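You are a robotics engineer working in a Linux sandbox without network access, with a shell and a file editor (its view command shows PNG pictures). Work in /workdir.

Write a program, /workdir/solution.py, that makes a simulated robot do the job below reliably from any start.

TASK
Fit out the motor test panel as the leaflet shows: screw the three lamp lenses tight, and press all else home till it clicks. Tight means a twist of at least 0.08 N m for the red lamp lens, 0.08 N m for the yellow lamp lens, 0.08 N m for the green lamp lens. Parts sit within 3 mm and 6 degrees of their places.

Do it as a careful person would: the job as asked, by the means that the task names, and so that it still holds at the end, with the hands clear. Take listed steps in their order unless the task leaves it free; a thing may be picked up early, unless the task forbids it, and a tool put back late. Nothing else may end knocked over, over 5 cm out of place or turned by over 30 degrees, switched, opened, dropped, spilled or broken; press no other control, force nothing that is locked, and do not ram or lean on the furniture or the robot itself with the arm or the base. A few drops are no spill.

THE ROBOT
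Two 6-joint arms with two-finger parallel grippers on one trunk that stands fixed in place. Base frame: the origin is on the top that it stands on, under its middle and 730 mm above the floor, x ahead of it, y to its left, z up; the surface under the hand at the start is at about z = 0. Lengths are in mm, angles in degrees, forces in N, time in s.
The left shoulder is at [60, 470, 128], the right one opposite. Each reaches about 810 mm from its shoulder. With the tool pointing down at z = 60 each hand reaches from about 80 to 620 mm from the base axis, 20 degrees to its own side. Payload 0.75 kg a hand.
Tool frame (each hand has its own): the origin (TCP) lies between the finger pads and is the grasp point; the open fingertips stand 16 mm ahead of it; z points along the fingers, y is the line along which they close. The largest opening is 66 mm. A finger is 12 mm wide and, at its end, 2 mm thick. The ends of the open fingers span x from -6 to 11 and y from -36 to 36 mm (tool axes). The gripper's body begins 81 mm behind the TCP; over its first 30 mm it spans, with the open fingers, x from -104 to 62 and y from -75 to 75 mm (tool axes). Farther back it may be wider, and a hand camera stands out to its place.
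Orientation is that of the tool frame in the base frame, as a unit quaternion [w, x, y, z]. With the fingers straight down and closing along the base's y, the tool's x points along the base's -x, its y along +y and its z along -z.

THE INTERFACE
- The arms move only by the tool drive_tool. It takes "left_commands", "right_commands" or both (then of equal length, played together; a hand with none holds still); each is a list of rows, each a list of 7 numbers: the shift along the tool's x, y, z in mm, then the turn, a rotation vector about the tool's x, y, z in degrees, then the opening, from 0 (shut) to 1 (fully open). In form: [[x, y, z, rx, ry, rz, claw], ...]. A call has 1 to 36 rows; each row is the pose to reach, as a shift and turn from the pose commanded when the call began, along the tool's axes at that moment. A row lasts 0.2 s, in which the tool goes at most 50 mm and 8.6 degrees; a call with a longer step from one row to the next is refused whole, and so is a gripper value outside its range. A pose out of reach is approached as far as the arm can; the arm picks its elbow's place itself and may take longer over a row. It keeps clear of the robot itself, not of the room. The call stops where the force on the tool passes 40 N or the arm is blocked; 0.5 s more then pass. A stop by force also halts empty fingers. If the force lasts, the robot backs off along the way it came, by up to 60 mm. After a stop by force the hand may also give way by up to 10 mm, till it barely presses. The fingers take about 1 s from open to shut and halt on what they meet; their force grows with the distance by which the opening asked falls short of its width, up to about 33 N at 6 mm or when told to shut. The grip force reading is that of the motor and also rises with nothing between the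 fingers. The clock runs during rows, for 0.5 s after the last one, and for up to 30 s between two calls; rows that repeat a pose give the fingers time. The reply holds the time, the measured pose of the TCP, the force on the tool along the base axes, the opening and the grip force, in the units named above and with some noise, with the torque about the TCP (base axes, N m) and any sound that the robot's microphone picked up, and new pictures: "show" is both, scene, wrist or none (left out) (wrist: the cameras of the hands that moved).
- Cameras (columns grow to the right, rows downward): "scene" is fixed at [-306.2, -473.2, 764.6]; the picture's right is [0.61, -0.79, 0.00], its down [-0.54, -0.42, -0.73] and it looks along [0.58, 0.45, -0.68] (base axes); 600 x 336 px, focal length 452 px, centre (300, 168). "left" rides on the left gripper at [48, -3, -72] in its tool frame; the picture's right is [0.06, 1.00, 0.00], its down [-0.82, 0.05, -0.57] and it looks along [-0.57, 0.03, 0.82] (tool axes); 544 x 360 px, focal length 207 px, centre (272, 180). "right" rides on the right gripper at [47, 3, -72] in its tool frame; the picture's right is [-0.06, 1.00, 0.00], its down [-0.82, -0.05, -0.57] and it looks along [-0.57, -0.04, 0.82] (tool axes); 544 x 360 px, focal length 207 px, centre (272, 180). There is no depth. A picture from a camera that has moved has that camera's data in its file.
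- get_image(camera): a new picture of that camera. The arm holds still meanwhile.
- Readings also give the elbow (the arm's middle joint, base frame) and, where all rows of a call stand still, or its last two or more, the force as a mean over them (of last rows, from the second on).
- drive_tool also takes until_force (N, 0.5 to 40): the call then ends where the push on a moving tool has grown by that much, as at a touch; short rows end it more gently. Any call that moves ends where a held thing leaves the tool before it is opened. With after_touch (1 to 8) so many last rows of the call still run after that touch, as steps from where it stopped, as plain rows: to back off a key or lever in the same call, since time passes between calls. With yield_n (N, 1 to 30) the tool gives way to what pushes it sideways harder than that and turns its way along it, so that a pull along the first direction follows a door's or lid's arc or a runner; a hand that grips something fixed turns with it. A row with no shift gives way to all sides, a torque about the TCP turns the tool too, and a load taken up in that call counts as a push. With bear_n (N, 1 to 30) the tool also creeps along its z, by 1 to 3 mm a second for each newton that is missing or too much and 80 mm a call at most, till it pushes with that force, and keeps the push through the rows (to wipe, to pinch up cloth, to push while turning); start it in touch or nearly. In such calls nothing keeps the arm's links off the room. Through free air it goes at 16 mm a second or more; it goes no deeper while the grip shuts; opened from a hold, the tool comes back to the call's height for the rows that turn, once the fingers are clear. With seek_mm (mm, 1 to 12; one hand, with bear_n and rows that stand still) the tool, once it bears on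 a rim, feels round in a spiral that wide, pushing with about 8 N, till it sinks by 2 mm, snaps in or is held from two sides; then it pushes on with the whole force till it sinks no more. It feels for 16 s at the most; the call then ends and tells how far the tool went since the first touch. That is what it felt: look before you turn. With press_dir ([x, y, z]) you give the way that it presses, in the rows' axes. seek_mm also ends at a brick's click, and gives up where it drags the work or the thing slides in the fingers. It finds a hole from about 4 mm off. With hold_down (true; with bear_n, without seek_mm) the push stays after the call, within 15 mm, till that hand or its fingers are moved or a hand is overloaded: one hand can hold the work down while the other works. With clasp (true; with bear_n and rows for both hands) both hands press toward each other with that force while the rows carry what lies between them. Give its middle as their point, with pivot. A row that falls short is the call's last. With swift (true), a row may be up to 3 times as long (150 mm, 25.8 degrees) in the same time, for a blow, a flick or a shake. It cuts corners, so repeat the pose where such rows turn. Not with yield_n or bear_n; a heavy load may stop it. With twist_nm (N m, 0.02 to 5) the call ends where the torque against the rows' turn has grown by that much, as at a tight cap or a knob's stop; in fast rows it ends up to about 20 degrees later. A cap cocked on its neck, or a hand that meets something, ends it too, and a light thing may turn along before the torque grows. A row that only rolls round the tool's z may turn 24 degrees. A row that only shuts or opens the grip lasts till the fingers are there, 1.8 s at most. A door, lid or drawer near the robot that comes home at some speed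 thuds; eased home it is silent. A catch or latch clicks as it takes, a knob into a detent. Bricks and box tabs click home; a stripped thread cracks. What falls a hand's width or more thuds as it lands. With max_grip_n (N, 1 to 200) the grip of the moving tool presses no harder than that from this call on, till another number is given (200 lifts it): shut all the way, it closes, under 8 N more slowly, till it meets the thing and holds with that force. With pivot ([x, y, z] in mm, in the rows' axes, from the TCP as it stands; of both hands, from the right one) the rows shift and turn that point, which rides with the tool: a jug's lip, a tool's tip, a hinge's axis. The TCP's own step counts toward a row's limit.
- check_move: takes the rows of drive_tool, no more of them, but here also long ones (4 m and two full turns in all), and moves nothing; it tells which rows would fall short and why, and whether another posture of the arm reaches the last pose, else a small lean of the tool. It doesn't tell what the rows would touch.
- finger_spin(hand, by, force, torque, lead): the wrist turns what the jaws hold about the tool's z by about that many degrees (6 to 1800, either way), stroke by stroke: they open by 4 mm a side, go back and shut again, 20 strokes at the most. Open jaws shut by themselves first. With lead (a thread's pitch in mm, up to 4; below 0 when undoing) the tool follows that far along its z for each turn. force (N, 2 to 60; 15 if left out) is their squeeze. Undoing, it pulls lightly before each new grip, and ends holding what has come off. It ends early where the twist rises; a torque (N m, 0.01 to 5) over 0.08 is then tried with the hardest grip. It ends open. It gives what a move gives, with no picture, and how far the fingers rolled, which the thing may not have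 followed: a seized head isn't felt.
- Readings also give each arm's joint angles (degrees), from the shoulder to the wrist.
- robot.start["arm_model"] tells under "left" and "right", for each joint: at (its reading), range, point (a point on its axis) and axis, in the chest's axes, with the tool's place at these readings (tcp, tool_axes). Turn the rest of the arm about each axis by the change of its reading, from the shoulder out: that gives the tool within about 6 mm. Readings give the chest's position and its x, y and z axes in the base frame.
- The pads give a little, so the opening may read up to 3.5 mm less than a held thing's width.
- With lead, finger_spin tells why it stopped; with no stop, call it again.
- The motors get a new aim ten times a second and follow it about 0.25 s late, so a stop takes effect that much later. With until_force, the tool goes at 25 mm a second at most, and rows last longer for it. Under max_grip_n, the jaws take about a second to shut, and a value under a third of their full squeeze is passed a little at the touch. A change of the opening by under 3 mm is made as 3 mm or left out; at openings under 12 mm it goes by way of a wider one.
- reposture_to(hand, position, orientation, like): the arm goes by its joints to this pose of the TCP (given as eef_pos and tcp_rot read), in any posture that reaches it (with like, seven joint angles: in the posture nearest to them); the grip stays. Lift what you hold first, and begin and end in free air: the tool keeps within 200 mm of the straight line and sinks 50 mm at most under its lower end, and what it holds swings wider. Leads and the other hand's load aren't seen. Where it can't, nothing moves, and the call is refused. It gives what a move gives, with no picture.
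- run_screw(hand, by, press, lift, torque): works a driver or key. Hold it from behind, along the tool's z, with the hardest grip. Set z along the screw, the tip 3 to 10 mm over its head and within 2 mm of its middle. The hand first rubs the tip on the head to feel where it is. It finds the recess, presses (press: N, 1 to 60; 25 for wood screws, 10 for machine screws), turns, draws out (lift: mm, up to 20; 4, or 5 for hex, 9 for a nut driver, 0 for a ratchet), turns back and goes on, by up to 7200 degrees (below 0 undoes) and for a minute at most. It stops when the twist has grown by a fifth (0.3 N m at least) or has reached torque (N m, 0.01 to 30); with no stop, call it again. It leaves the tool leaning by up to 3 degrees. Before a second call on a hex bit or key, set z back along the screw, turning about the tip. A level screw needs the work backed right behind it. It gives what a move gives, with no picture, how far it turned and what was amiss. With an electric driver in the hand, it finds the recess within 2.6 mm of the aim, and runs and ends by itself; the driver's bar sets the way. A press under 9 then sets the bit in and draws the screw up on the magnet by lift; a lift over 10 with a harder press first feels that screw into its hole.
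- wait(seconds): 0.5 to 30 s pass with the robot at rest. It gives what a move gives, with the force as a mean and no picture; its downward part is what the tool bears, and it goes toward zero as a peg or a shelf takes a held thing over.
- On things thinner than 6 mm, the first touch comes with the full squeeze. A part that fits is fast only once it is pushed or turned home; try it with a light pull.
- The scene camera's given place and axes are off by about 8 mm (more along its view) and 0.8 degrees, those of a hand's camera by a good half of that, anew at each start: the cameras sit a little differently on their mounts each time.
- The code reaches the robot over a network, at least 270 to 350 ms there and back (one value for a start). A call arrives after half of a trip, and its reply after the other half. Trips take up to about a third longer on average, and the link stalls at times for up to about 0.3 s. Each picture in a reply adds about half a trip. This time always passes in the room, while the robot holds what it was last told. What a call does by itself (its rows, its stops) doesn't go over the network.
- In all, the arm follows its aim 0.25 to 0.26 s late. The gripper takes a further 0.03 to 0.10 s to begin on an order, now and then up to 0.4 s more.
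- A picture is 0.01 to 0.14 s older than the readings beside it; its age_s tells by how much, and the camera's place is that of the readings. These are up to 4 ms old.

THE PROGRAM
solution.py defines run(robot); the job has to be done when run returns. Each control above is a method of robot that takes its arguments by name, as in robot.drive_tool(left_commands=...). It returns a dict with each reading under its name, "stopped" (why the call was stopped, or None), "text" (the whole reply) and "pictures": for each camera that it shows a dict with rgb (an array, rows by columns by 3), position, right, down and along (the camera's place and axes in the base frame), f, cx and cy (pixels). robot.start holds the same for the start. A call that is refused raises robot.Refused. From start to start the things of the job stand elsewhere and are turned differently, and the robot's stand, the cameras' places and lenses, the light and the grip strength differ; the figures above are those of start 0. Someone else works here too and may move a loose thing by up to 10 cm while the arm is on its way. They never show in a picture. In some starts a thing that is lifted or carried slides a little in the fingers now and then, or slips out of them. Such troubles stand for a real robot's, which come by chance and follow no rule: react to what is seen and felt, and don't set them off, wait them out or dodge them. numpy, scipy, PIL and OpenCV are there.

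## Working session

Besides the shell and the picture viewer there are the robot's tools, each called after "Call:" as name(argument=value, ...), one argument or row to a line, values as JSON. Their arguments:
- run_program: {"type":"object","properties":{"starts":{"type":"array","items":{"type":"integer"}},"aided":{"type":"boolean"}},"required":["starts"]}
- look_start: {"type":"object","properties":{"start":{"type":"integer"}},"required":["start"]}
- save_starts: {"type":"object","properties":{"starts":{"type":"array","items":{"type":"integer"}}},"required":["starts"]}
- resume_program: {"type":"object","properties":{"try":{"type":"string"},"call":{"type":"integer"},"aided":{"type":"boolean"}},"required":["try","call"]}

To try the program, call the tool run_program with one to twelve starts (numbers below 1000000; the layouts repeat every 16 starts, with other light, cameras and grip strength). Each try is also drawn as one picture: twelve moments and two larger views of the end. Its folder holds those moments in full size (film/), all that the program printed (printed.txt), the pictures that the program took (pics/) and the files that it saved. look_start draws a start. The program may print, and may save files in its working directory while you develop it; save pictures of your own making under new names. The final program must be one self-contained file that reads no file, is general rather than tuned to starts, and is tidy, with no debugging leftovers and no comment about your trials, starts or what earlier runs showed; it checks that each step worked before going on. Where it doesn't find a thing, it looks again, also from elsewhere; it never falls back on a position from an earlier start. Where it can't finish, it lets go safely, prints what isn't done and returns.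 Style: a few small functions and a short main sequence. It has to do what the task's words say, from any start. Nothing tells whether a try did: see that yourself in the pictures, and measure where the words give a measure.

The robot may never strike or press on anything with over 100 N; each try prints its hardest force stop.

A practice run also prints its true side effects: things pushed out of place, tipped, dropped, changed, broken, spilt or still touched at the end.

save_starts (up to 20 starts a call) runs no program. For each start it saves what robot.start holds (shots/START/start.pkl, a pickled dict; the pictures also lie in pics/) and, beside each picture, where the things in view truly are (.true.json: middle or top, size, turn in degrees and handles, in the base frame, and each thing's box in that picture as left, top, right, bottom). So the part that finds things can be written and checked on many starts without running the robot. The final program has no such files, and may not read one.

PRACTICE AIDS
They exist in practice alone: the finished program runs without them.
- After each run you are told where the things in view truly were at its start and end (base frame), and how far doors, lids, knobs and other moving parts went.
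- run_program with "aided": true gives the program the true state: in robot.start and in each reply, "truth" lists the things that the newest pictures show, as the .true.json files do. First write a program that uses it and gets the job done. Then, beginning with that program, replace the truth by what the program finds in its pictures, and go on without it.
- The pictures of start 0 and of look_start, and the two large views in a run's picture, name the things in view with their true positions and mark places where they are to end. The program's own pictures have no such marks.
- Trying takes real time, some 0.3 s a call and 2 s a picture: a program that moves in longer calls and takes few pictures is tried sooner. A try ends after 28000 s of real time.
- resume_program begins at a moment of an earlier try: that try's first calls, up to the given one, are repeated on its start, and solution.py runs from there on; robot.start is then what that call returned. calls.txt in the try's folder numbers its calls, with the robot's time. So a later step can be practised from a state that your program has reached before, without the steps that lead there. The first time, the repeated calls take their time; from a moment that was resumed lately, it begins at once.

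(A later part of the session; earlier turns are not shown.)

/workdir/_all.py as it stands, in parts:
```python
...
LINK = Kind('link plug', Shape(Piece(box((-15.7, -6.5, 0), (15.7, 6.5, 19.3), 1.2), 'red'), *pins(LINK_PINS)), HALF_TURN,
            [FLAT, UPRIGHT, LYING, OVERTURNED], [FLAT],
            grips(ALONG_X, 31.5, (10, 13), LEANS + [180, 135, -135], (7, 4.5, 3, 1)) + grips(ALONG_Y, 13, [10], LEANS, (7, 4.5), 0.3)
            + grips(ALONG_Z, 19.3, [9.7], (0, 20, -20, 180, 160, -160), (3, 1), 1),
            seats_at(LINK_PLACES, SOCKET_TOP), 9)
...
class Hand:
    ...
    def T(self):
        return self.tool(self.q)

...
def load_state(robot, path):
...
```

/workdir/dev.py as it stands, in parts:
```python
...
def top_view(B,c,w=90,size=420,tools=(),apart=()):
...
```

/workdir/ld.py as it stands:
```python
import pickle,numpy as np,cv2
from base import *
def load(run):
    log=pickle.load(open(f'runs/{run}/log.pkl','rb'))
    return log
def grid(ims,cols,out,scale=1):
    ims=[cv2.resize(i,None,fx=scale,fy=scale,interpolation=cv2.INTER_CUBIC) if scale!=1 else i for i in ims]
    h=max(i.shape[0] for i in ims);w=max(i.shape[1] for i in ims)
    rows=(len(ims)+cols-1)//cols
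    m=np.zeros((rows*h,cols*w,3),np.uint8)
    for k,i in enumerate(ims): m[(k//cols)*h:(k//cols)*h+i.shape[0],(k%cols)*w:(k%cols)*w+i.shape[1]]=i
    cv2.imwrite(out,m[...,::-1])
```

```bash
cd /workdir; cat src/y_rec.py x3.py; cat dev.py a1.py a2.py a3.py a4.py t11.py
```

```text
import os, pickle, time
np.set_printoptions(suppress=True, precision=2, linewidth=200)
START = int(os.getcwd().split('start')[-1].split('_')[0]) if 'start' in os.getcwd() else -1
REC = None
NOTE_N = [0]


def _dots(im, v, things, M):
    for t in things:
        s = outline(t.shape, t.T, v, spacing=2)
        if not len(s):
            continue
        u, _ = v.pixels(apply(t.T, s[:, :3]))
        g, su = find_edges(t.shape, s, u, v, 2)
        for p, a, b in zip(u @ M[:, :2].T + M[:, 2], g, su):
            cv2.circle(im, tuple(np.round(p).astype(int)), 1, (0, 255, 255) if abs(a) < .8 and b > .3 else (255, 0, 255), -1)
    return im


def _crop(v, things, w=50, size=240):
    uv, z = v.pixels(things[0].middle[None])
    w = max(w * .7, np.linalg.norm(np.ptp(things[0].shape.corners, axis=0)) * .65)
    sc = size / (2 * v.f * w / max(z[0], 30))
    M = np.array([[sc, 0, size / 2 - sc * uv[0, 0]], [0, sc, size / 2 - sc * uv[0, 1]]])
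    im = np.clip(255 * (np.clip(v.rgb * v.balance, 0, 255) / 255) ** .8, 0, 255).astype(np.uint8)
    return _dots(cv2.warpAffine(im, M, (size, size), flags=cv2.INTER_CUBIC), v, things, M)


def note(*what, views=(), things=()):
    text = ' '.join(('%.2f' % w if isinstance(w, (float, np.floating)) else ' '.join(str(w).split()).replace('[ ', '[')) for w in what)
    line = '%d %.0fs %s' % (REC.n if REC else 0, REC.clock if REC else 0, text)
    if REC and REC.live:
        open('notes.txt', 'a').write(line + '\n')
    else:
        print(line)
    for v in views:
        os.makedirs('n', exist_ok=True)
        im = _crop(v, things)
        cv2.putText(im, line[:34], (2, 12), 0, .42, (255, 255, 255))
        NOTE_N[0] += 1
        cv2.imwrite('n/%04d_%04d.jpg' % (REC.n if REC else 0, NOTE_N[0]), im[..., ::-1])


class Recorder:
    """Logs every call and its reply."""
    live = True

    def __init__(self, robot):
        global REC
        REC, self.robot, self.n, self.clock, self.Refused = self, robot, 0, 0, robot.Refused
        self.file, self.start, self.truth = open('rec.pkl', 'wb'), robot.start, {}
        self.keep('start', {}, robot.start)

    def keep(self, name, args, reply):
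        slim = dict(reply) if isinstance(reply, dict) else reply
        if isinstance(reply, dict):
            self.clock = reply.get('clock', self.clock)
            slim['pictures'] = {k: {**p, 'rgb': cv2.imencode('.png', np.asarray(p['rgb']))[1]} for k, p in (reply.get('pictures') or {}).items()}
            self.truth = reply.get('truth', self.truth)
            extra = [l for l in reply.get('text', '').split('\n') if l and not l.startswith(("stops so far", 'left_', 'right_', 'clock', 'chest', 'left joints', 'right joints'))]
            if extra and name not in ('start', 'get_image'):
                note('   >', name, ' | '.join(e[:260] for e in extra if 'picture' not in e and 'truth' not in e[:8])) if any('picture' not in e and 'truth' not in e[:8] for e in extra) else None
        pickle.dump((name, args, slim), self.file)
        self.file.flush()

    def __getattr__(self, name):
        def call(**args):
            try:
                reply = getattr(self.robot, name)(**args)
            except self.robot.Refused as refusal:
                note('   > REFUSED', name, refusal)
                self.keep(name, args, str(refusal))
                raise
            self.n += 1
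            self.keep(name, args, reply)
            return reply
        return call


def save_state(bench, tag):
    index = {id(t): k for k, t in enumerate(bench.hands)}
    state = dict(hands=[{k: v for k, v in h.__dict__.items() if k not in ('robot', 'reply', 'load')} for h in bench.hands],
                 parts=[{k: v for k, v in p.__dict__.items() if k not in ('kind', 'shape', 'found')} for p in bench.parts], panel=bench.panel.T, leaflet=bench.leaflet.T,
                 boards={k: b.T for k, b in bench.boards.items()}, sightings=[(index[id(s[0])], s[1], *s[3:]) for s in bench.sightings])
    pickle.dump(state, open('state_%d.pkl' % REC.n, 'wb'))


def load_state(robot, path):
    state, bench = pickle.load(open(path, 'rb')), Bench.__new__(Bench)
    bench.parts = [Part(kind) for kind in LEAFLET_ORDER for _ in kind.seats]
    for p, d in zip(bench.parts, state['parts']):
        p.__dict__.update(d)
    bench.hands, bench.ruled_out, bench.chance = [], [], np.random.default_rng(0)
    for d in state['hands']:
        h = Hand.__new__(Hand)
        h.__dict__.update({'shunned': [], 'goal': d['q'], 'aim_known': True, **d}, robot=robot, reply={}, clicked=False, load=None)
        bench.hands.append(h)
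    bench.trunk, bench.panel, bench.leaflet = Thing(TRUNK, np.eye(4)), Thing(PANEL, state['panel']), Thing(LEAFLET, state['leaflet'])
    bench.boards = {1: Thing(FUSE_BOARD, state['boards'][1]), -1: Thing(RELAY_BOARD, state['boards'][-1])}
    bench.sightings = [(bench.hands[s[0]], s[1], bench.panel, *s[2:]) for s in state['sightings']]
    return bench


LIMIT, ONLY = 2000, None
BENCH = []
_Bench, _run, _survey, _fit_out = Bench, run, survey, fit_out


class Bench(_Bench):
    def __init__(self, robot):
        super().__init__(robot)
        BENCH.append(self)


def fit_out(bench, kind, seat):
    save_state(bench, kind.name)
    if REC.clock > LIMIT or (ONLY and kind not in ONLY):
        return
    try:
        _fit_out(bench, kind, seat)
    except Trouble as trouble:
        note('GIVE UP', trouble)
        hands_off(bench)


def run(robot):
    _run(Recorder(robot))
"""development helpers: loads the src parts into one namespace"""
import glob,pickle,os,sys,time,json
_src=''.join(open(f).read() for f in sorted(glob.glob('/workdir/src/[a-y]_*.py')))
open('/workdir/_all.py','w').write(_src)
exec(compile(_src,'/workdir/_all.py','exec'),globals())
from ld import grid,load
np.set_printoptions(suppress=True,precision=2,linewidth=200)
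def rgb8(v,gamma=1.): return np.clip(255*(np.clip(v.rgb*v.balance,0,255)/255)**gamma,0,255).astype(np.uint8)
def dots(im,v,things,M,others=(),spacing=1.5):
    for t in things:
        s=outline(t.shape,t.T,v,[o for o in others if o is not t],spacing=spacing)
        if not len(s): continue
        u,_=v.pixels(apply(t.T,s[:,:3]));g,su=find_edges(t.shape,s,u,v,2)
        for p,a,b in zip(u@M[:,:2].T+M[:,2],g,su): cv2.circle(im,tuple(np.round(p).astype(int)),1,(0,255,255) if abs(a)<.8 and b>.3 else (255,0,255),-1)
    return im
def draw(v,things,scale=2,gamma=.9,others=()):
    M=np.array([[scale,0,(scale-1)/2],[0,scale,(scale-1)/2]],float)
    return dots(cv2.warpAffine(rgb8(v,gamma),M,(int(544*scale),int(360*scale)),flags=cv2.INTER_CUBIC),v,things,M,others,5/scale)
def crop(v,things,c=None,w=45,size=260,others=(),gamma=.9):
    c=things[0].middle if c is None else c
    uv,z=v.pixels(c[None]);r=v.f*w/z[0];sc=size/(2*r)
    M=np.array([[sc,0,size/2-sc*uv[0,0]],[0,sc,size/2-sc*uv[0,1]]])
    return dots(cv2.warpAffine(rgb8(v,gamma),M,(size,size),flags=cv2.INTER_CUBIC),v,things,M,others,max(1.5,5/sc))
def rec(run,pictures=False):
    f=open('/workdir/runs/%s/rec.pkl'%run,'rb');out=[]
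    while True:
        try: n,a,r=pickle.load(f)
        except EOFError: return out
        if isinstance(r,dict):
            if pictures:
                for p in r['pictures'].values(): p['rgb']=cv2.imdecode(p['rgb'],1)
            out.append((n,a,r))
def notes_pic(run,lo,hi,out='v/a.png',cols=7):
    fs=[f for f in sorted(glob.glob('/workdir/runs/%s/n/*.jpg'%run)) if lo<=int(os.path.basename(f)[:4])<=hi]
    grid([cv2.imread(f)[...,::-1] for f in fs],cols,out)
def top_view(B,c,w=90,size=420,tools=(),apart=()):
    sp=Space(B.things(*apart));im=np.zeros((size,size,3),np.uint8)+(60,90,70);sc=size/(2*w)
    px=lambda P:np.round(np.c_[size/2-(P[:,1]-c[1])*sc,size/2-(P[:,0]-c[0])*sc]).astype(np.int32)
    im=im.astype(np.uint8);ps=[(apply(t.T,t.shape[k].points),t) for t in B.things() for k in t.shape.solids]
    for P,t in sorted(ps,key=lambda x:x[0][:,2].max()):
        z=P[:,2].max();col=(int(min(255,90+z*3)),)*3 if not hasattr(t,'kind') else (int(min(255,120+z*3)),90,60)
        h=cv2.convexHull(px(P));cv2.fillConvexPoly(im,h,col);cv2.polylines(im,[h],True,(0,0,0))
    for T,g in tools:
        for p in px(apply(T,both_fingers(FINGERTIP,g))): cv2.circle(im,tuple(p),1,(0,255,255),-1)
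    return im
from dev import *
for s in sys.argv[1:]:
    r=rec(s)
    last=None;out=[]
    for i,(n,a,x) in enumerate(r):
        t=[t for t in x.get('truth') or [] if t['name']=='test panel']
        if t and x['pictures']:
            p=(t[0]['centre'][0],t[0]['centre'][1],t[0]['yaw'])
            if p!=last: out.append('%d:%g,%g,%g'%(i,*p))
            last=p
    print(s,len(r),' '.join(out))
from dev import *
r=rec(sys.argv[1])
for i in range(int(sys.argv[2]),int(sys.argv[3])+1):
    n,a,x=r[i]
    h='left' if 'left_commands' in a or a.get('hand')=='left' else 'right'
    rows=a.get(h+'_commands',[])
    print(i,n,h,'%.1fs'%x.get('clock',0),len(rows),np.array(rows[-1]) if rows else '',{k:v for k,v in a.items() if 'commands' not in k and k!='show'},'|',np.array(x[h+'_eef_pos']),np.array(x[h+'_joint angles'])[[0,1,3,4,5,6]],'F',np.array(x[h+'_contact_force']),'T',np.array(x[h+'_torque']),'g',x[h+'_finger_gap'],x[h+'_finger_force'],(x['stopped'] or '')[:50],x.get('heard') or '')
    if len(sys.argv)>4 and x['stopped']: print(x['text'][:900])
from dev import *
notes_pic(sys.argv[1],int(sys.argv[2]),int(sys.argv[3]),cols=int(sys.argv[4]) if len(sys.argv)>4 else 6)
from dev import *
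r=rec(sys.argv[1]);last=None
for i in range(int(sys.argv[2]),int(sys.argv[3])+1):
    x=r[i][2]
    if x['pictures']:
        t=[(t['centre'],t['yaw'],t['tilt']) for t in x.get('truth') or [] if sys.argv[4] in t['name']]
        if t!=last: print(i,t)
        last=t
from dev import *
import fake
def chain(B,p,seat,n=4):
    T0=p.T;o='';ok=False
    for k in range(n):
        P=Plan(B,p,seat);c,h,tool,w,gap=P.take();o+=' | %.1f %s(%d,%d) l%d w%d g%d'%(c,h.name[0],*tool[:2,3],angle(tool[:3,2],-Z),w,gap-w)
        if np.isinf(c): break
        h.load=Load(p,inv(tool)@p.T,w);c,home,tool,gap=P.put(h);o+=' -> %s(%d,%d) l%d'%('S' if home else '',*tool[:2,3],angle(tool[:3,2],-Z));p.T=tool@h.load.T;h.load=None
        if home: ok=True;break
    p.T=T0
    return ok,k,o
if __name__=='__main__':
  for f,k in (('dry/start16/state_161.pkl',FUSE),('dry/start3/state_209.pkl',LINK)):
    B=load_state(None,f);p=[p for p in B.parts if p.kind is k and p.state=='loose'][0];t0=time.time();p.T=shifted(p.T,(-5 if k is FUSE else -2.5)*Z);print(chain(B,p,k.seats[2]),time.time()-t0)
  rng=np.random.default_rng(int(sys.argv[1]));ims=[];n=0;tot=0
  for s in (16,1,2,3,7):
    B=load_state(None,'runs/007_start%d/state_30.pkl'%s);seats=[x for k in LEAFLET_ORDER for x in k.seats]
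    for p,seat in zip(B.parts,seats):
        if p.T is not None:
          sp=Space(B.things(p));T0=p.T
          for rep in range(2):
            for k in range(900):
                R=p.kind.attitudes[rng.integers(4 if p.kind.stands else 3 if p.kind in LENSES else 1)]
                T=pose(rot(rng.uniform(0,360)*Z)@R,T0[:3,3]+rng.uniform(-70,70,3));P=apply(T,skin(p.shape.corners,5));hs=P[:,2]-sp.above(P,0)
                if np.ptp(hs)<.5 and hs[0]<12: p.T=shifted(T,(hs[0]-P[:,2].min())*Z);break
            t0=time.time();ok,k,o=chain(B,p,seat);n+=1;tot+=time.time()-t0
            if not ok or k>1: print(s,p.kind.name,p.middle.round(),ok,o);ims+=[top_view(B,p.middle,80,240)]*(not ok)
        p.T=B.panel.T@seat;p.state='home'
  print(n,tot/n)
  if ims: grid(ims,6,'v/a.png')
```

```bash
cd /workdir; for s in 48 50 56 57 58 59 60 61 62 63; do echo "== $s"; grep -E "TROUBLE|SLID|GIVE UP|PANEL MOVED|MOVE NEIGH|REFUSED" runs/011_start$s/notes.txt | cut -c1-130 | head -40; done
```

```text
== 48
208 572s SLID
209 576s SLID
399 1043s SLID
== 50
72 227s SLID
80 256s TROUBLE the orange relay does not go in
84 263s SLID
84 263s TROUBLE the orange relay has slid in the fingers
97 296s TROUBLE the blue timer is not where it was
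177 499s TROUBLE the fuse does not click home
214 602s TROUBLE the fuse does not go in
229 639s TROUBLE the fuse does not go in
242 672s TROUBLE the fuse does not go in
247 687s SLID
247 687s TROUBLE the fuse has slid in the fingers
259 720s TROUBLE the left hand was stopped: a pose is out of reach
339 910s SLID
356 959s SLID
427 1135s SLID
632 1548s PANEL MOVED [285.09 51.39 -1.65 -0.79 0.13 0.22] [281.43 51.82 0. 0. 0. 0.31]
632 1548s TROUBLE the green lamp lens is not in its socket
642 1574s TROUBLE the left hand was stopped: stopped in row 6 (left hand): the held thing left the tool; the commanded pose is now
657 1614s SLID
658 1616s TROUBLE the left hand was stopped: stopped in row 7 (left hand): the force on the tool passed its limit at 40 N (the rea
663 1628s TROUBLE the green lamp lens is not held as it was
681 1676s TROUBLE the left hand was stopped: stopped in row 6 (left hand): the held thing left the tool; the commanded pose is now
696 1716s TROUBLE the left hand was stopped: stopped in row 6 (left hand): the held thing left the tool; the commanded pose is now
713 1757s TROUBLE the right hand was stopped: stopped in row 6 (right hand): the force on the tool passed its limit at 40 N (the r
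718 1767s TROUBLE the right hand was stopped: stopped in row 3 (right hand): the force on the tool passed its limit at 40 N (the r
733 1804s TROUBLE the right hand was stopped: stopped in row 5 (right hand): the held thing left the tool; the commanded pose is n
748 1840s TROUBLE the right hand was stopped: stopped in row 5 (right hand): the held thing left the tool; the commanded pose is n
751 1844s GIVE UP giving up on the green lamp lens
== 56
207 548s SLID
217 577s TROUBLE the fuse cover does not go in
229 614s TROUBLE the fuse cover does not go in
245 658s TROUBLE the fuse cover does not go in
249 666s SLID
260 698s TROUBLE the fuse cover is not where it was
== 57
136 391s TROUBLE the fuse is not where it was
140 399s TROUBLE the fuse is not where it was
165 466s TROUBLE the fuse is not where it was
245 662s SLID
267 722s SLID
332 882s SLID
== 58
167 470s SLID
174 493s TROUBLE the fuse does not go in
186 524s TROUBLE the fuse does not go in
196 552s TROUBLE the fuse does not go in
200 563s SLID
234 639s SLID
305 817s SLID
== 59
63 199s SLID
176 469s TROUBLE the fuse cover is not where it was
241 631s SLID
260 684s SLID
== 60
183 504s TROUBLE the fuse does not click home
205 565s TROUBLE the fuse does not go in
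209 572s SLID
220 603s TROUBLE the fuse does not go in
224 610s SLID
235 640s TROUBLE the fuse does not go in
239 650s SLID
307 815s TROUBLE the fuse does not click home
338 886s SLID
433 1135s SLID
526 1332s SLID
== 61
80 242s TROUBLE the left hand was stopped: stopped in row 5 (left hand): the held thing left the tool; the commanded pose is now t
94 279s SLID
162 444s TROUBLE the right hand finds no free way
177 481s SLID
177 481s PANEL MOVED [280.65 52.09 0.18 -0.07 0.01 1.06] [278.2 51.56 0. 0. 0. 0.24]
258 670s SLID
275 720s TROUBLE the right hand was stopped: a pose is out of reach
322 838s TROUBLE the right hand was stopped: a pose is out of reach
337 867s SLID
== 62
79 247s SLID
468 1192s GIVE UP giving up on the link plug
== 63
192 511s SLID
224 590s TROUBLE there is no way to grip the link plug
248 655s SLID
261 685s TROUBLE there is no way to grip the link plug
265 696s TROUBLE there is no way to grip the link plug
269 705s TROUBLE there is no way to grip the link plug
273 716s TROUBLE there is no way to grip the link plug
277 726s TROUBLE there is no way to grip the link plug
281 738s TROUBLE there is no way to grip the link plug
285 748s TROUBLE there is no way to grip the link plug
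289 759s TROUBLE there is no way to grip the link plug
293 770s TROUBLE there is no way to grip the link plug
528 1245s PANEL MOVED [336.04 4.31 -1.84 -1.02 0.03 0.43] [332.41 4.99 0. 0. 0. 0.62]
```

```bash
cd /workdir; grep -v "   find" runs/011_start63/notes.txt | awk '$1>=215 && $1<=345' | cut -c1-190 | grep -v "tinted"; python3 a4.py 011_start63 215 345 link
```

```text
216 569s feel 0 [-0.4 -0.27 8.12 0.29 -0.27 -0.04] [0.4 3.3 4.5]
217 574s feel 1.50 [-0.97 -0.13 2.9 -0.35 0.44 -0.15] [3.9 5.5 2.4]
218 576s push 10 [-0.49 -0.14 2.52 0.07 0.06 -0.35] [4. 3.4 12. ]
219 578s > drive_tool heard: snap
219 578s push 14 [-0.43 -0.59 1.68 -0.01 0.19 -0.45] [2.1 4.1 15.5]
222 583s HOME link plug
224 590s locate link plug 0.86 163 [363.12 -222.04 16.54] 89.63 [1.46 1.83 -3.03]
224 590s take inf left [371.1 -233.38 13.63] 89.63 31.50 31.50
224 590s TROUBLE there is no way to grip the link plug
228 602s locate link plug 0.87 166 [461.73 -326.44 10.46] 100.23 [0.01 0.78 0.61]
228 602s take 4.99 right [472.18 -327.68 21.77] 10.26 31.50 47.50
229 608s last look 0.89 86 [-0.27 -0.34 0.33]
231 611s at grip [0.15 0.26 -1.36 -0.03 0.17 -0.07] [3.3 1.3 -0.1]
232 613s shut 30.80 31.50 [0.27 0.23 -1.26 -0.08 0.11 -0.03] [3.1 0.6 1.1]
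233 615s in hand 0.87 0.87 84 0.91 84 [0.58 -0.13 0.12 0.33 -2.97 0.47] [-0.05 -0.14 0.72 0.55 -1.22 0.69]
233 615s deliver 5.11 False [399.52 -474.01 18.15] 3.62 47.50
234 618s in hand 0.87 0.87 84 0.93 82 [0.08 0.07 0.03 0.18 -0.7 -0.04] [-1.02 0.08 1.07 0.46 2.4 0.16]
238 626s put down [1.07 -0.16 1.3 -0. -0.02 -0.26] [2.1 0.7 -1.6]
242 636s locate link plug 0.78 162 [391.46 -473.78 6.89] 90.87 [0.39 0.33 -0.9 ]
242 636s take 1.80 right [407.94 -474.19 17.12] 35.90 31.50 47.50
243 642s last look 0.82 77 [0.02 -0.27 -0.03]
245 645s at grip [0.98 -0.68 0. -0.03 0.07 -0.02] [7.2 0.1 -0.5]
246 647s shut 30.80 31.50 [0.96 -0.74 0.01 -0.01 0.06 -0.01] [9.1 0.5 -0.1]
247 649s in hand 0.87 0.88 64 0.90 62 [0.32 -0.35 0.05 -0.45 -1.74 0.35] [0.29 -0.45 0.39 -0.63 -2.24 0.35]
247 649s deliver 0.84 True [333.36 -75.2 66.22] 52.62 47.50
248 655s in hand 0.81 0.73 64 0.90 62 [-0.11 -0.12 -0.03 -0.41 0.19 -0.06] [-1.94 0.01 3.19 -0.24 3.21 -0.03]
248 655s SLID
248 655s panel 0.84 231 [-0.16 -0.01 0.22]
251 661s above [0.43 0.03 13.08 0.01 -0.09 0. ] [0.1 1. -2.3]
253 664s feel 0 [0.24 0.74 7.16 0.18 -0.14 -0.12] [2.2 2.8 6. ]
254 670s feel 1.50 [-0.65 1.38 4.02 -0.28 -0.07 -0.23] [0. 5.4 2.9]
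255 671s push 10 [-0.63 1.18 1.19 -0.45 -0.16 -0.46] [0.7 6.8 6.7]
256 673s > drive_tool heard: snap
256 673s push 14 [-0.39 1.63 0.2 -0.51 -0.49 -0.64] [5.3 8.9 14.6]
259 678s HOME link plug
261 685s locate link plug 0.87 148 [363.74 -222.35 16.5 ] 91.08 [0.63 -0.31 -0.04]
261 685s take inf left [371.7 -233.61 13.24] 91.08 31.50 31.50
261 685s TROUBLE there is no way to grip the link plug
265 696s locate link plug 0.92 140 [364.07 -221.74 16.01] 91.24 [0.33 0.61 -0.48]
265 696s take inf left [372.12 -232.93 12.78] 91.24 31.50 31.50
265 696s TROUBLE there is no way to grip the link plug
269 705s locate link plug 0.87 157 [363.74 -222.11 16.38] 88.50 [-0.34 -0.37 0.31]
269 705s take inf left [371.75 -233.5 13.74] 88.50 31.50 31.50
269 705s TROUBLE there is no way to grip the link plug
273 716s locate link plug 0.81 149 [363.86 -222.11 15.81] 89.33 [0.13 -0. -0.57]
273 716s take inf left [371.88 -233.45 12.98] 89.33 31.50 31.50
273 716s TROUBLE there is no way to grip the link plug
277 726s locate link plug 0.80 145 [363.84 -222.1 16.01] 88.80 [-0.03 0.01 0.19]
277 726s take inf left [371.96 -233.39 13.49] 88.80 31.50 31.50
277 726s TROUBLE there is no way to grip the link plug
281 738s locate link plug 0.85 155 [363.73 -222.03 16.3 ] 91.96 [-0.11 0.06 0.11]
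281 738s take inf left [371.74 -233.2 12.83] 91.96 31.50 31.50
281 738s TROUBLE there is no way to grip the link plug
285 748s locate link plug 0.79 146 [363.55 -222.11 15.89] 89.00 [-0.18 -0.08 -0.41]
285 748s take inf left [371.84 -233.26 13.63] 89.00 31.50 31.50
285 748s TROUBLE there is no way to grip the link plug
289 759s locate link plug 0.81 121 [363.79 -222.06 15.88] 88.04 [0.24 0.05 -0.51]
289 759s take inf left [371.75 -233.5 13.35] 88.04 31.50 31.50
289 759s TROUBLE there is no way to grip the link plug
293 770s locate link plug 0.86 134 [363.96 -222.04 15.75] 89.77 [0.17 0.01 -0.13]
293 770s take inf left [372.09 -233.27 13.13] 89.77 31.50 31.50
293 770s TROUBLE there is no way to grip the link plug
297 781s locate link plug 0.86 145 [364. -222.31 15.47] 90.17 [0.05 -0.26 -0.6 ]
297 781s take 3.18 right [375.51 -239.83 24.75] 45.36 31.50 38.50
299 789s last look 0.84 69 [-0.89 0.31 -0.12]
306 801s at grip [0.96 -1.1 1.67 0.19 0.01 -0.11] [-6.6 -2.1 2. ]
307 802s shut 31.10 31.50 [0.82 -0.88 1.68 0.11 0.01 -0.07] [0.4 -1.4 0.3]
308 804s in hand 0.92 0.92 60 0.92 61 [1.29 0.03 0.38 1.36 -2.5 1.49] [1.72 0.2 -0.18 1.75 -3.09 1.61]
308 804s deliver 0.63 True [333.75 -110.4 71.36] 45.11 47.50
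309 810s in hand 0.90 0.89 59 0.91 60 [-0.17 0.25 -0.07 0.84 0.26 0.69] [-0.13 0.21 -0.14 0.63 -0.04 0.49]
309 810s panel 0.85 239 [-0.15 -0.49 0.2 ]
310 813s above [-0.22 -0.61 13.59 -0.18 0.28 -0.25] [-3. -1.4 -2.2]
312 817s feel 0 [-0.01 -0.61 6.21 -0.2 0.11 0.06] [1.6 2.2 4.1]
313 818s push 10 [-0.47 -0.76 2.44 -0.43 0.28 -0.18] [3. 5.8 6.4]
314 820s > drive_tool heard: snap
314 820s push 14 [-0.3 -0.44 0.8 -0.25 0.02 -0.55] [1. 4.6 13.9]
317 826s HOME link plug
319 832s locate red lamp lens 0.93 70 [239.98 -365.21 21.23] 7.79 [0.32 1.04 -0.9 ]
319 832s take 0.28 right [240.77 -365.86 34.07] 12.63 27 43.00
321 840s last look 0.90 50 [-0.14 -0.87 -1.75]
324 846s at grip [0.5 0.6 0.59 0.13 -0.13 -0.4 ] [0.9 -1.2 -1.9]
325 848s shut 25.90 27 [0.64 0.73 0.73 0.08 -0.21 -0.3 ] [-0.6 -1.9 -1. ]
326 850s in hand 0.86 0.85 48 0.86 49 [0.01 0.31 -0.01 0.81 -0.12 -0.49] [0.09 0.32 -0.16 1. -0.09 -0.74]
326 850s deliver 0.07 True [260.09 79.46 62.02] 16.43 43.00
327 854s in hand 0.85 0.86 48 0.87 49 [0.1 0.1 0.05 0.59 0.13 -0.32] [0.29 0.02 -0.16 0.3 0.05 -0.29]
327 854s panel 0.73 122 [0.45 -0.17 0.77]
333 865s above [1.26 0.98 12.05 0.25 -0.14 0.05] [4.3 11.6 2.1]
335 869s feel 0 [0.23 -0.23 5.08 0.01 0. -0.14] [-1.4 -2.4 5.8]
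340 883s panel 0.77 135 [-0.43 -0.17 -0.43]
340 883s over seat 0.94 54 [-0.21 -0.68 2.42] 4.20
223 [([359.0, -228.0, 16.0], 104.0, 90), ([330.0, -35.0, 49.0], -91.0, 0), ([456.0, -333.0, 9.0], -7.0, 101)]
233 [([359.0, -228.0, 16.0], 117.0, 90), ([330.0, -35.0, 49.0], -91.0, 0), ([457.0, -333.0, 63.0], -7.0, 101)]
234 [([359.0, -228.0, 16.0], 117.0, 90), ([330.0, -35.0, 49.0], -91.0, 0), ([383.0, -481.0, 59.0], -4.0, 94)]
241 [([359.0, -228.0, 16.0], 117.0, 90), ([330.0, -35.0, 49.0], -91.0, 0), ([384.0, -480.0, 7.0], 179.0, 90)]
247 [([359.0, -228.0, 16.0], 117.0, 90), ([330.0, -35.0, 49.0], -91.0, 0), ([384.0, -481.0, 62.0], 55.0, 90)]
248 [([359.0, -228.0, 16.0], 117.0, 90), ([330.0, -35.0, 49.0], -91.0, 0), ([330.0, -70.0, 102.0], -90.0, 1)]
260 [([359.0, -228.0, 16.0], 117.0, 90), ([330.0, -35.0, 49.0], -91.0, 0), ([330.0, -70.0, 49.0], -90.0, 0)]
308 [([359.0, -227.0, 70.0], 34.0, 90), ([330.0, -35.0, 49.0], -91.0, 0), ([330.0, -70.0, 49.0], -90.0, 0)]
309 [([331.0, -104.0, 104.0], -92.0, 0), ([330.0, -35.0, 49.0], -91.0, 0), ([330.0, -70.0, 49.0], -90.0, 0)]
318 [([330.0, -105.0, 49.0], -90.0, 0), ([330.0, -35.0, 49.0], -91.0, 0), ([330.0, -70.0, 49.0], -90.0, 0)]
```

```bash
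cd /workdir; grep -v "   find" runs/011_start57/notes.txt | awk '$1>=125 && $1<=175' | cut -c1-190; python3 a4.py 011_start57 120 175 fuse | cut -c1-400
```

```text
126 366s feel 0 [0.3 -0.56 7.52 -0.06 -0.01 -0.21] [4.1 2.9 4.8]
127 371s feel 1.50 [0.66 -0.4 6.21 -0.13 0.13 -0.45] [1.3 1.3 5. ]
128 373s push 10 [0.51 -0.52 5.79 0.01 -0.06 -0.38] [5.8 4. 10.6]
129 374s push 14 [0.39 -0.53 4.75 -0.02 -0.09 -0.44] [5. 3.1 16. ]
130 376s push 18 [0.27 -0.62 4.12 0.04 -0.28 -0.42] [4.5 3.3 18.8]
131 378s > drive_tool heard: snap
131 378s push 22 [0.2 -0.42 0.24 -0.52 -0.24 -0.56] [10.1 8.9 17.4]
134 383s HOME blue timer
136 391s locate fuse 0.20 281 [314.85 775.5 15.13] 86.60 [0.65 2.14 3.47]
136 391s tinted fuse 0.20 0.00
136 391s TROUBLE the fuse is not where it was
140 399s locate fuse 0.27 300 [193.02 776.04 8.23] 95.47 [4.83 5.95 -4.91]
140 399s tinted fuse 0.27 0.07
140 399s find fuse 0.44 117 [157.06 783.85 12.09] 85.71
140 399s tinted fuse 0.44 0.12
140 399s TROUBLE the fuse is not where it was
146 418s locate fuse 0.80 269 [285.26 156.11 16.57] 90.04 [-0.1 -0.41 -0.38]
146 418s tinted fuse 0.80 0.73
146 418s take 0.18 left [287.44 153.38 28.57] 0.04 13.50 29.50
147 420s last look 0.81 137 [-0.14 -0.21 -0.04]
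149 424s at grip [0.76 -0.57 1.01 -0.12 -0.02 0.12] [3.6 -6.7 1. ]
150 426s shut 12.70 13.50 [1.15 -0.09 0.98 -0.01 -0.13 0.02] [-0.7 1.7 -0.1]
151 428s in hand 0.71 0.71 87 0.75 89 [-0. -0.02 0.05 -0.1 0.92 -0.03] [0.57 0.03 -0.86 -0.11 1.1 -0.05]
151 428s deliver 0.14 True [280.98 -12.08 61.05] 1.19 29.50
152 433s in hand 0.52 0.34 86 0.35 87 [-0.17 0. -0.01 -0.16 1.67 0.04] [0.06 0.08 -0.36 -0.13 1.34 0.11]
152 433s panel 0.89 380 [-0.28 0.07 0.13]
155 439s above [-0.22 -0.02 11.95 -0.08 0.09 0.01] [-1.2 2. -2. ]
157 443s feel 0 [0.33 0.07 7.05 -0.12 -0.15 0.01] [-3.8 6.2 1.9]
158 448s feel 1.50 [0.82 0.15 4.66 -0.01 0.1 0.05] [3.9 -10.7 8.5]
159 450s push 10 [0.5 0.14 2.25 -0.08 -0.01 0.02] [6.3 -13.5 12.4]
160 451s > drive_tool heard: snap
160 451s push 14 [0.51 0.11 0.83 -0.07 0.01 0.03] [2.2 -6. 14.2]
163 457s HOME fuse
165 466s locate fuse 0.20 294 [150.55 782.19 9.92] 88.47 [-6.51 -1.66 -2.16]
165 466s tinted fuse 0.20 0.00
165 466s TROUBLE the fuse is not where it was
169 475s seek fuse [188.19 770.09 20. ] lost
171 480s seek fuse [150. 640. 20.] lost
173 485s seek fuse [310. 640. 20.] lost
173 485s seek fuse [150. 480. 20.] lost
175 490s find fuse 0.28 110 [420.89 749.36 13.72] 87.49
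175 490s tinted fuse 0.28 0.31
175 490s seek fuse [470. 640. 20.] lost
120 [([279.0, 156.0, 16.0], 39.0, 0), ([407.0, 222.0, 7.0], 178.0, 0), ([181.0, 217.0, 16.0], -158.0, 40), ([341.0, 376.0, 31.0], -114.0, 0), ([276.0, 262.0, 12.0], -88.0, 0)]
121 [([279.0, 156.0, 16.0], 39.0, 0), ([407.0, 222.0, 7.0], 178.0, 0), ([181.0, 217.0, 16.0], -158.0, 40), ([341.0, 376.0, 31.0], -114.0, 0)]
135 [([279.0, 156.0, 16.0], 39.0, 0), ([181.0, 217.0, 16.0], -158.0, 40), ([341.0, 376.0, 31.0], -114.0, 0)]
145 [([279.0, 156.0, 16.0], 39.0, 0), ([407.0, 222.0, 7.0], 178.0, 0), ([181.0, 217.0, 16.0], -158.0, 40), ([341.0, 376.0, 31.0], -114.0, 0), ([276.0, 262.0, 12.0], -88.0, 0)]
151 [([280.0, 157.0, 70.0], 39.0, 1), ([407.0, 222.0, 7.0], 178.0, 0), ([181.0, 217.0, 16.0], -158.0, 40), ([341.0, 376.0, 31.0], -114.0, 0), ([276.0, 262.0, 12.0], -88.0, 0)]
152 [([280.0, -11.0, 102.0], -90.0, 1), ([181.0, 217.0, 16.0], -158.0, 40), ([341.0, 376.0, 31.0], -114.0, 0)]
164 [([280.0, -12.0, 48.0], -90.0, 1), ([181.0, 217.0, 16.0], -158.0, 40), ([341.0, 376.0, 31.0], -114.0, 0)]
168 [([280.0, -12.0, 48.0], -90.0, 1), ([407.0, 222.0, 7.0], 178.0, 0), ([181.0, 217.0, 16.0], -158.0, 40), ([341.0, 376.0, 31.0], -114.0, 0)]
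171 [([280.0, -12.0, 48.0], -90.0, 1), ([407.0, 222.0, 7.0], 178.0, 0), ([181.0, 217.0, 16.0], -158.0, 40), ([341.0, 376.0, 31.0], -114.0, 0), ([276.0, 262.0, 12.0], -88.0, 0)]
173 [([280.0, -12.0, 48.0], -90.0, 1), ([181.0, 217.0, 16.0], -158.0, 40), ([341.0, 376.0, 31.0], -114.0, 0), ([276.0, 262.0, 12.0], -88.0, 0)]
174 [([280.0, -12.0, 48.0], -90.0, 1), ([407.0, 222.0, 7.0], 178.0, 0), ([181.0, 217.0, 16.0], -158.0, 40), ([341.0, 376.0, 31.0], -114.0, 0), ([276.0, 262.0, 12.0], -88.0, 0)]
175 [([280.0, -12.0, 48.0], -90.0, 1), ([407.0, 222.0, 7.0], 178.0, 0), ([181.0, 217.0, 16.0], -158.0, 40), ([341.0, 376.0, 31.0], -114.0, 0)]
```

```bash
cd /workdir; awk '$1<=40' runs/011_start57/notes.txt | cut -c1-150 | grep -E "fuse|survey"; awk '$1>=175 && $1<=200' runs/011_start57/notes.txt | cut -c1-150 | head -40; python3 a3.py 011_start57 136 140 4
```

```text
30 89s find fuse 0.75 152 [314.2 773.36 11.66] 86.92
30 89s tinted fuse 0.75 0.72
30 89s find fuse 0.71 233 [285.56 156.58 15.98] 89.90
30 89s tinted fuse 0.71 0.58
30 89s find fuse 0.68 91 [188.19 770.09 13.15] 92.37
30 89s tinted fuse 0.68 0.73
30 89s find fuse 0.65 277 [413.01 221.57 6.35] 90.37
30 89s find fuse 0.59 279 [184.7 219.6 15.57] 88.61
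30 89s find fuse 0.53 127 [464.74 -147.35 7.09] 89.18
30 89s find fuse cover 0.74 391 [346.8 375.71 29.8 ] 1.43
30 89s tinted fuse cover 0.74 0.32
30 89s find fuse cover 0.40 241 [293.4 724.17 28.24] 5.98
30 89s find fuse cover 0.39 402 [351.57 386.55 29.82] 1.82
30 89s find fuse cover 0.28 140 [369.51 724.66 27.09] 6.41
30 89s find fuse cover 0.27 314 [352.18 -326.55 27.28] 2.86
30 89s find fuse cover 0.27 287 [343.43 -378.32 26.12] 2.56
30 89s find fuse cover 0.25 345 [339.58 -390.58 28.98] 7.13
30 89s find fuse cover 0.24 246 [337.73 -479.39 23.72] 9.42
30 89s find fuse cover 0.24 260 [337.01 -202.82 22.03] 17.08
30 89s find fuse cover 0.23 275 [346.89 -427.64 25.82] 5.01
30 89s find fuse cover 0.23 112 [172.84 746.81 28.15] 10.68
30 89s find fuse cover 0.23 235 [337.03 -479.36 24.13] 14.14
30 89s find fuse cover 0.22 313 [289.86 -479.42 28.03] 11.23
30 89s find fuse cover 0.22 303 [342.76 -411.19 23.65] 6.64
30 89s find fuse cover 0.19 400 [354.18 -287.83 28.83] 10.65
30 89s find fuse cover 0.19 276 [287.44 -453.35 28.65] 1.87
30 89s find fuse cover 0.19 271 [287.12 -459.89 31.55] 6.34
30 89s find fuse cover 0.18 275 [238.39 -203.27 21.87] 16.72
30 89s find fuse cover 0.17 312 [355.08 -231.99 21.4 ] 2.86
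30 89s find fuse cover 0.17 301 [313.81 -234.13 27.81] 3.22
30 89s find fuse cover 0.15 385 [169.74 -292.41 24.06] 11.61
30 89s find fuse cover 0.15 423 [379.11 -230.05 26.63] 15.40
30 89s find fuse cover 0.15 235 [437.14 742.7 25.41] 7.96
30 89s find fuse cover 0.15 372 [278.96 -425.78 31.74] 4.85
30 89s find fuse cover 0.14 337 [389.98 -452.2 26.57] 11.56
30 89s find fuse cover 0.14 287 [340.99 -456.09 27.7 ] 3.90
30 89s find fuse cover 0.12 326 [384.87 -347.94 25.86] 6.06
30 89s find fuse cover 0.12 394 [398.49 -221.73 28.39] 6.14
30 89s find fuse cover 0.12 311 [305.02 210.17 27.07] 16.57
30 89s find fuse cover 0.11 337 [229.11 -472.21 28.39] 2.78
30 89s find fuse cover 0.10 192 [346.59 750.01 27.63] 2.95
30 89s find fuse cover 0.10 276 [342.18 -487.84 26.79] 10.86
30 89s find fuse cover 0.10 488 [398.72 253.34 25.32] 1.35
30 89s find fuse cover 0.10 364 [408.04 -456.47 26.99] 6.45
30 89s find fuse cover 0.10 316 [414.27 -389.1 23.48] 9.15
30 89s find fuse cover 0.09 274 [290.99 115.64 27.25] 4.56
30 89s find fuse cover 0.09 265 [212.18 -477.15 28.8 ] 4.71
30 89s find fuse cover 0.08 274 [400.95 -377.73 26.52] 5.99
30 89s find fuse cover 0.08 345 [229.55 -231.43 30.25] 24.88
30 89s find fuse cover 0.06 440 [393.12 228.83 25.79] 4.08
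30 89s find fuse cover 0.06 238 [399.36 -751.9 28.69] 8.51
30 89s find fuse cover 0.05 435 [378.95 148.24 27.03] 4.71
30 89s find fuse cover 0.04 273 [314.38 128.23 24.97] 7.97
30 89s survey [] [array([285.71, -49.5 , 0. , 0. , 0. , 0.09]), array([563.31, -63.51, 0. , -0. , 0. , -4.63]), array([282.24, 261.75, -0. , 0. , 0. ,
175 490s find fuse 0.28 110 [420.89 749.36 13.72] 87.49
175 490s tinted fuse 0.28 0.31
175 490s seek fuse [470. 640. 20.] lost
177 497s find fuse 0.73 52 [184.44 212.08 13.85] 86.84
177 497s tinted fuse 0.73 0.26
177 497s find fuse 0.72 107 [413.06 221.94 9.72] 90.40
177 497s tinted fuse 0.72 0.32
177 497s find fuse 0.28 110 [420.89 749.36 13.72] 87.49
177 497s seek fuse [310. 480. 20.] loose
179 504s locate fuse 0.79 261 [413.1 221.33 7.38] 89.74 [0.04 -0.61 -2.34]
179 504s tinted fuse 0.79 0.75
179 504s take 0.80 left [413.22 224.76 20.9 ] 0.26 13.50 29.50
181 513s last look 0.68 148 [-0.45 0.14 0.49]
183 516s at grip [-0.79 -0.57 -1.19 -0.06 -0.19 0.09] [-6.2 3.4 -2. ]
184 518s shut 12.70 13.50 [-0.71 -0.66 -0.96 -0.15 -0.11 0.03] [-1.9 0.9 -0.4]
185 520s in hand 0.63 0.63 89 0.67 92 [-0.28 0.05 -0.18 0.11 -0.37 -0.03] [0.23 -0.02 -1.04 -0.1 0.28 0.14]
185 520s deliver 0.07 True [287.46 23.08 60.15] 3.28 29.50
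186 525s in hand 0.55 0.48 89 0.48 139 [-0. 0.07 -0. 0.19 0.23 -0.2 ] [6.24 -0.14 -2.99 -0.06 -12.04 0.62]
186 525s panel 0.95 253 [0.34 -0.15 1.43]
192 536s above [0.12 -0.45 13.64 -0.14 0.1 -0.11] [3.1 -6.3 0.4]
194 540s feel 0 [0.44 0.27 5.04 -0.25 -0.11 0.33] [0. -0.7 8.1]
195 542s push 10 [0.35 0.55 4.13 -0.26 -0.04 0.44] [-1.2 5.2 6.5]
196 543s > drive_tool heard: snap
196 543s push 14 [0.11 0.46 0.84 -0.07 0. 0.39] [1.2 -2.3 11. ]
199 550s HOME fuse
```

View /workdir/v/a.png

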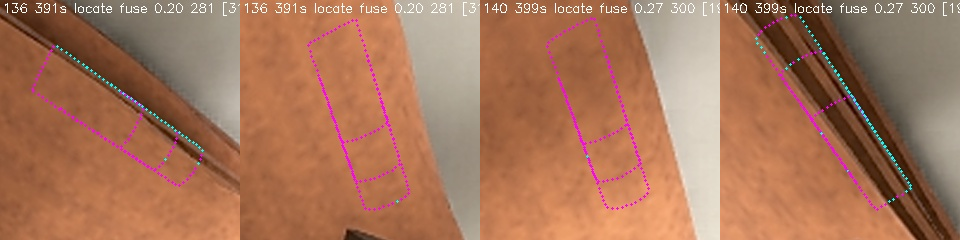

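```bash
cd /workdir; ls runs/011_start63/*.pkl runs/011_start62/*.pkl; cat > t12.py <<'E'
from dev import *
ims=[]
for f in ('runs/011_start63/state_259.pkl','runs/011_start62/state_259.pkl'):
    if not os.path.exists(f): f=sorted(glob.glob(os.path.dirname(f)+'/state_*.pkl'),key=lambda s:abs(int(s.split('_')[-1][:-4])-259))[0]
    B=load_state(None,f);print(f)
    for p in B.parts:
        if p.kind is LINK and p.state=='loose': print(p.middle,p.T[:3,2]);ims.append(top_view(B,p.middle,80,400))
grid(ims,3,'v/a.png')
E
python3 t12.py; python3 a3.py 011_start63 261 262 4; cp v/a.png v/b.png; python3 t12.py >/dev/null
```

```text
runs/011_start62/rec.pkl
runs/011_start62/state_112.pkl
runs/011_start62/state_136.pkl
runs/011_start62/state_164.pkl
runs/011_start62/state_190.pkl
runs/011_start62/state_213.pkl
runs/011_start62/state_234.pkl
runs/011_start62/state_273.pkl
runs/011_start62/state_30.pkl
runs/011_start62/state_311.pkl
runs/011_start62/state_473.pkl
runs/011_start62/state_48.pkl
runs/011_start62/state_553.pkl
runs/011_start62/state_630.pkl
runs/011_start62/state_67.pkl
runs/011_start63/rec.pkl
runs/011_start63/state_109.pkl
runs/011_start63/state_129.pkl
runs/011_start63/state_145.pkl
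runs/011_start63/state_184.pkl
runs/011_start63/state_204.pkl
runs/011_start63/state_222.pkl
runs/011_start63/state_259.pkl
runs/011_start63/state_30.pkl
runs/011_start63/state_317.pkl
runs/011_start63/state_391.pkl
runs/011_start63/state_459.pkl
runs/011_start63/state_48.pkl
runs/011_start63/state_67.pkl
runs/011_start63/state_89.pkl
runs/011_start63/state_259.pkl
[ 363.12 -222.04   16.54] [ 0.58 -0.82  0.01]
runs/011_start62/state_273.pkl
[ 208.22 -301.09   15.24] [-0.    0.02 -1.  ]
[ 463.44 -149.36    9.75] [ 0.9   0.38 -0.22]
```

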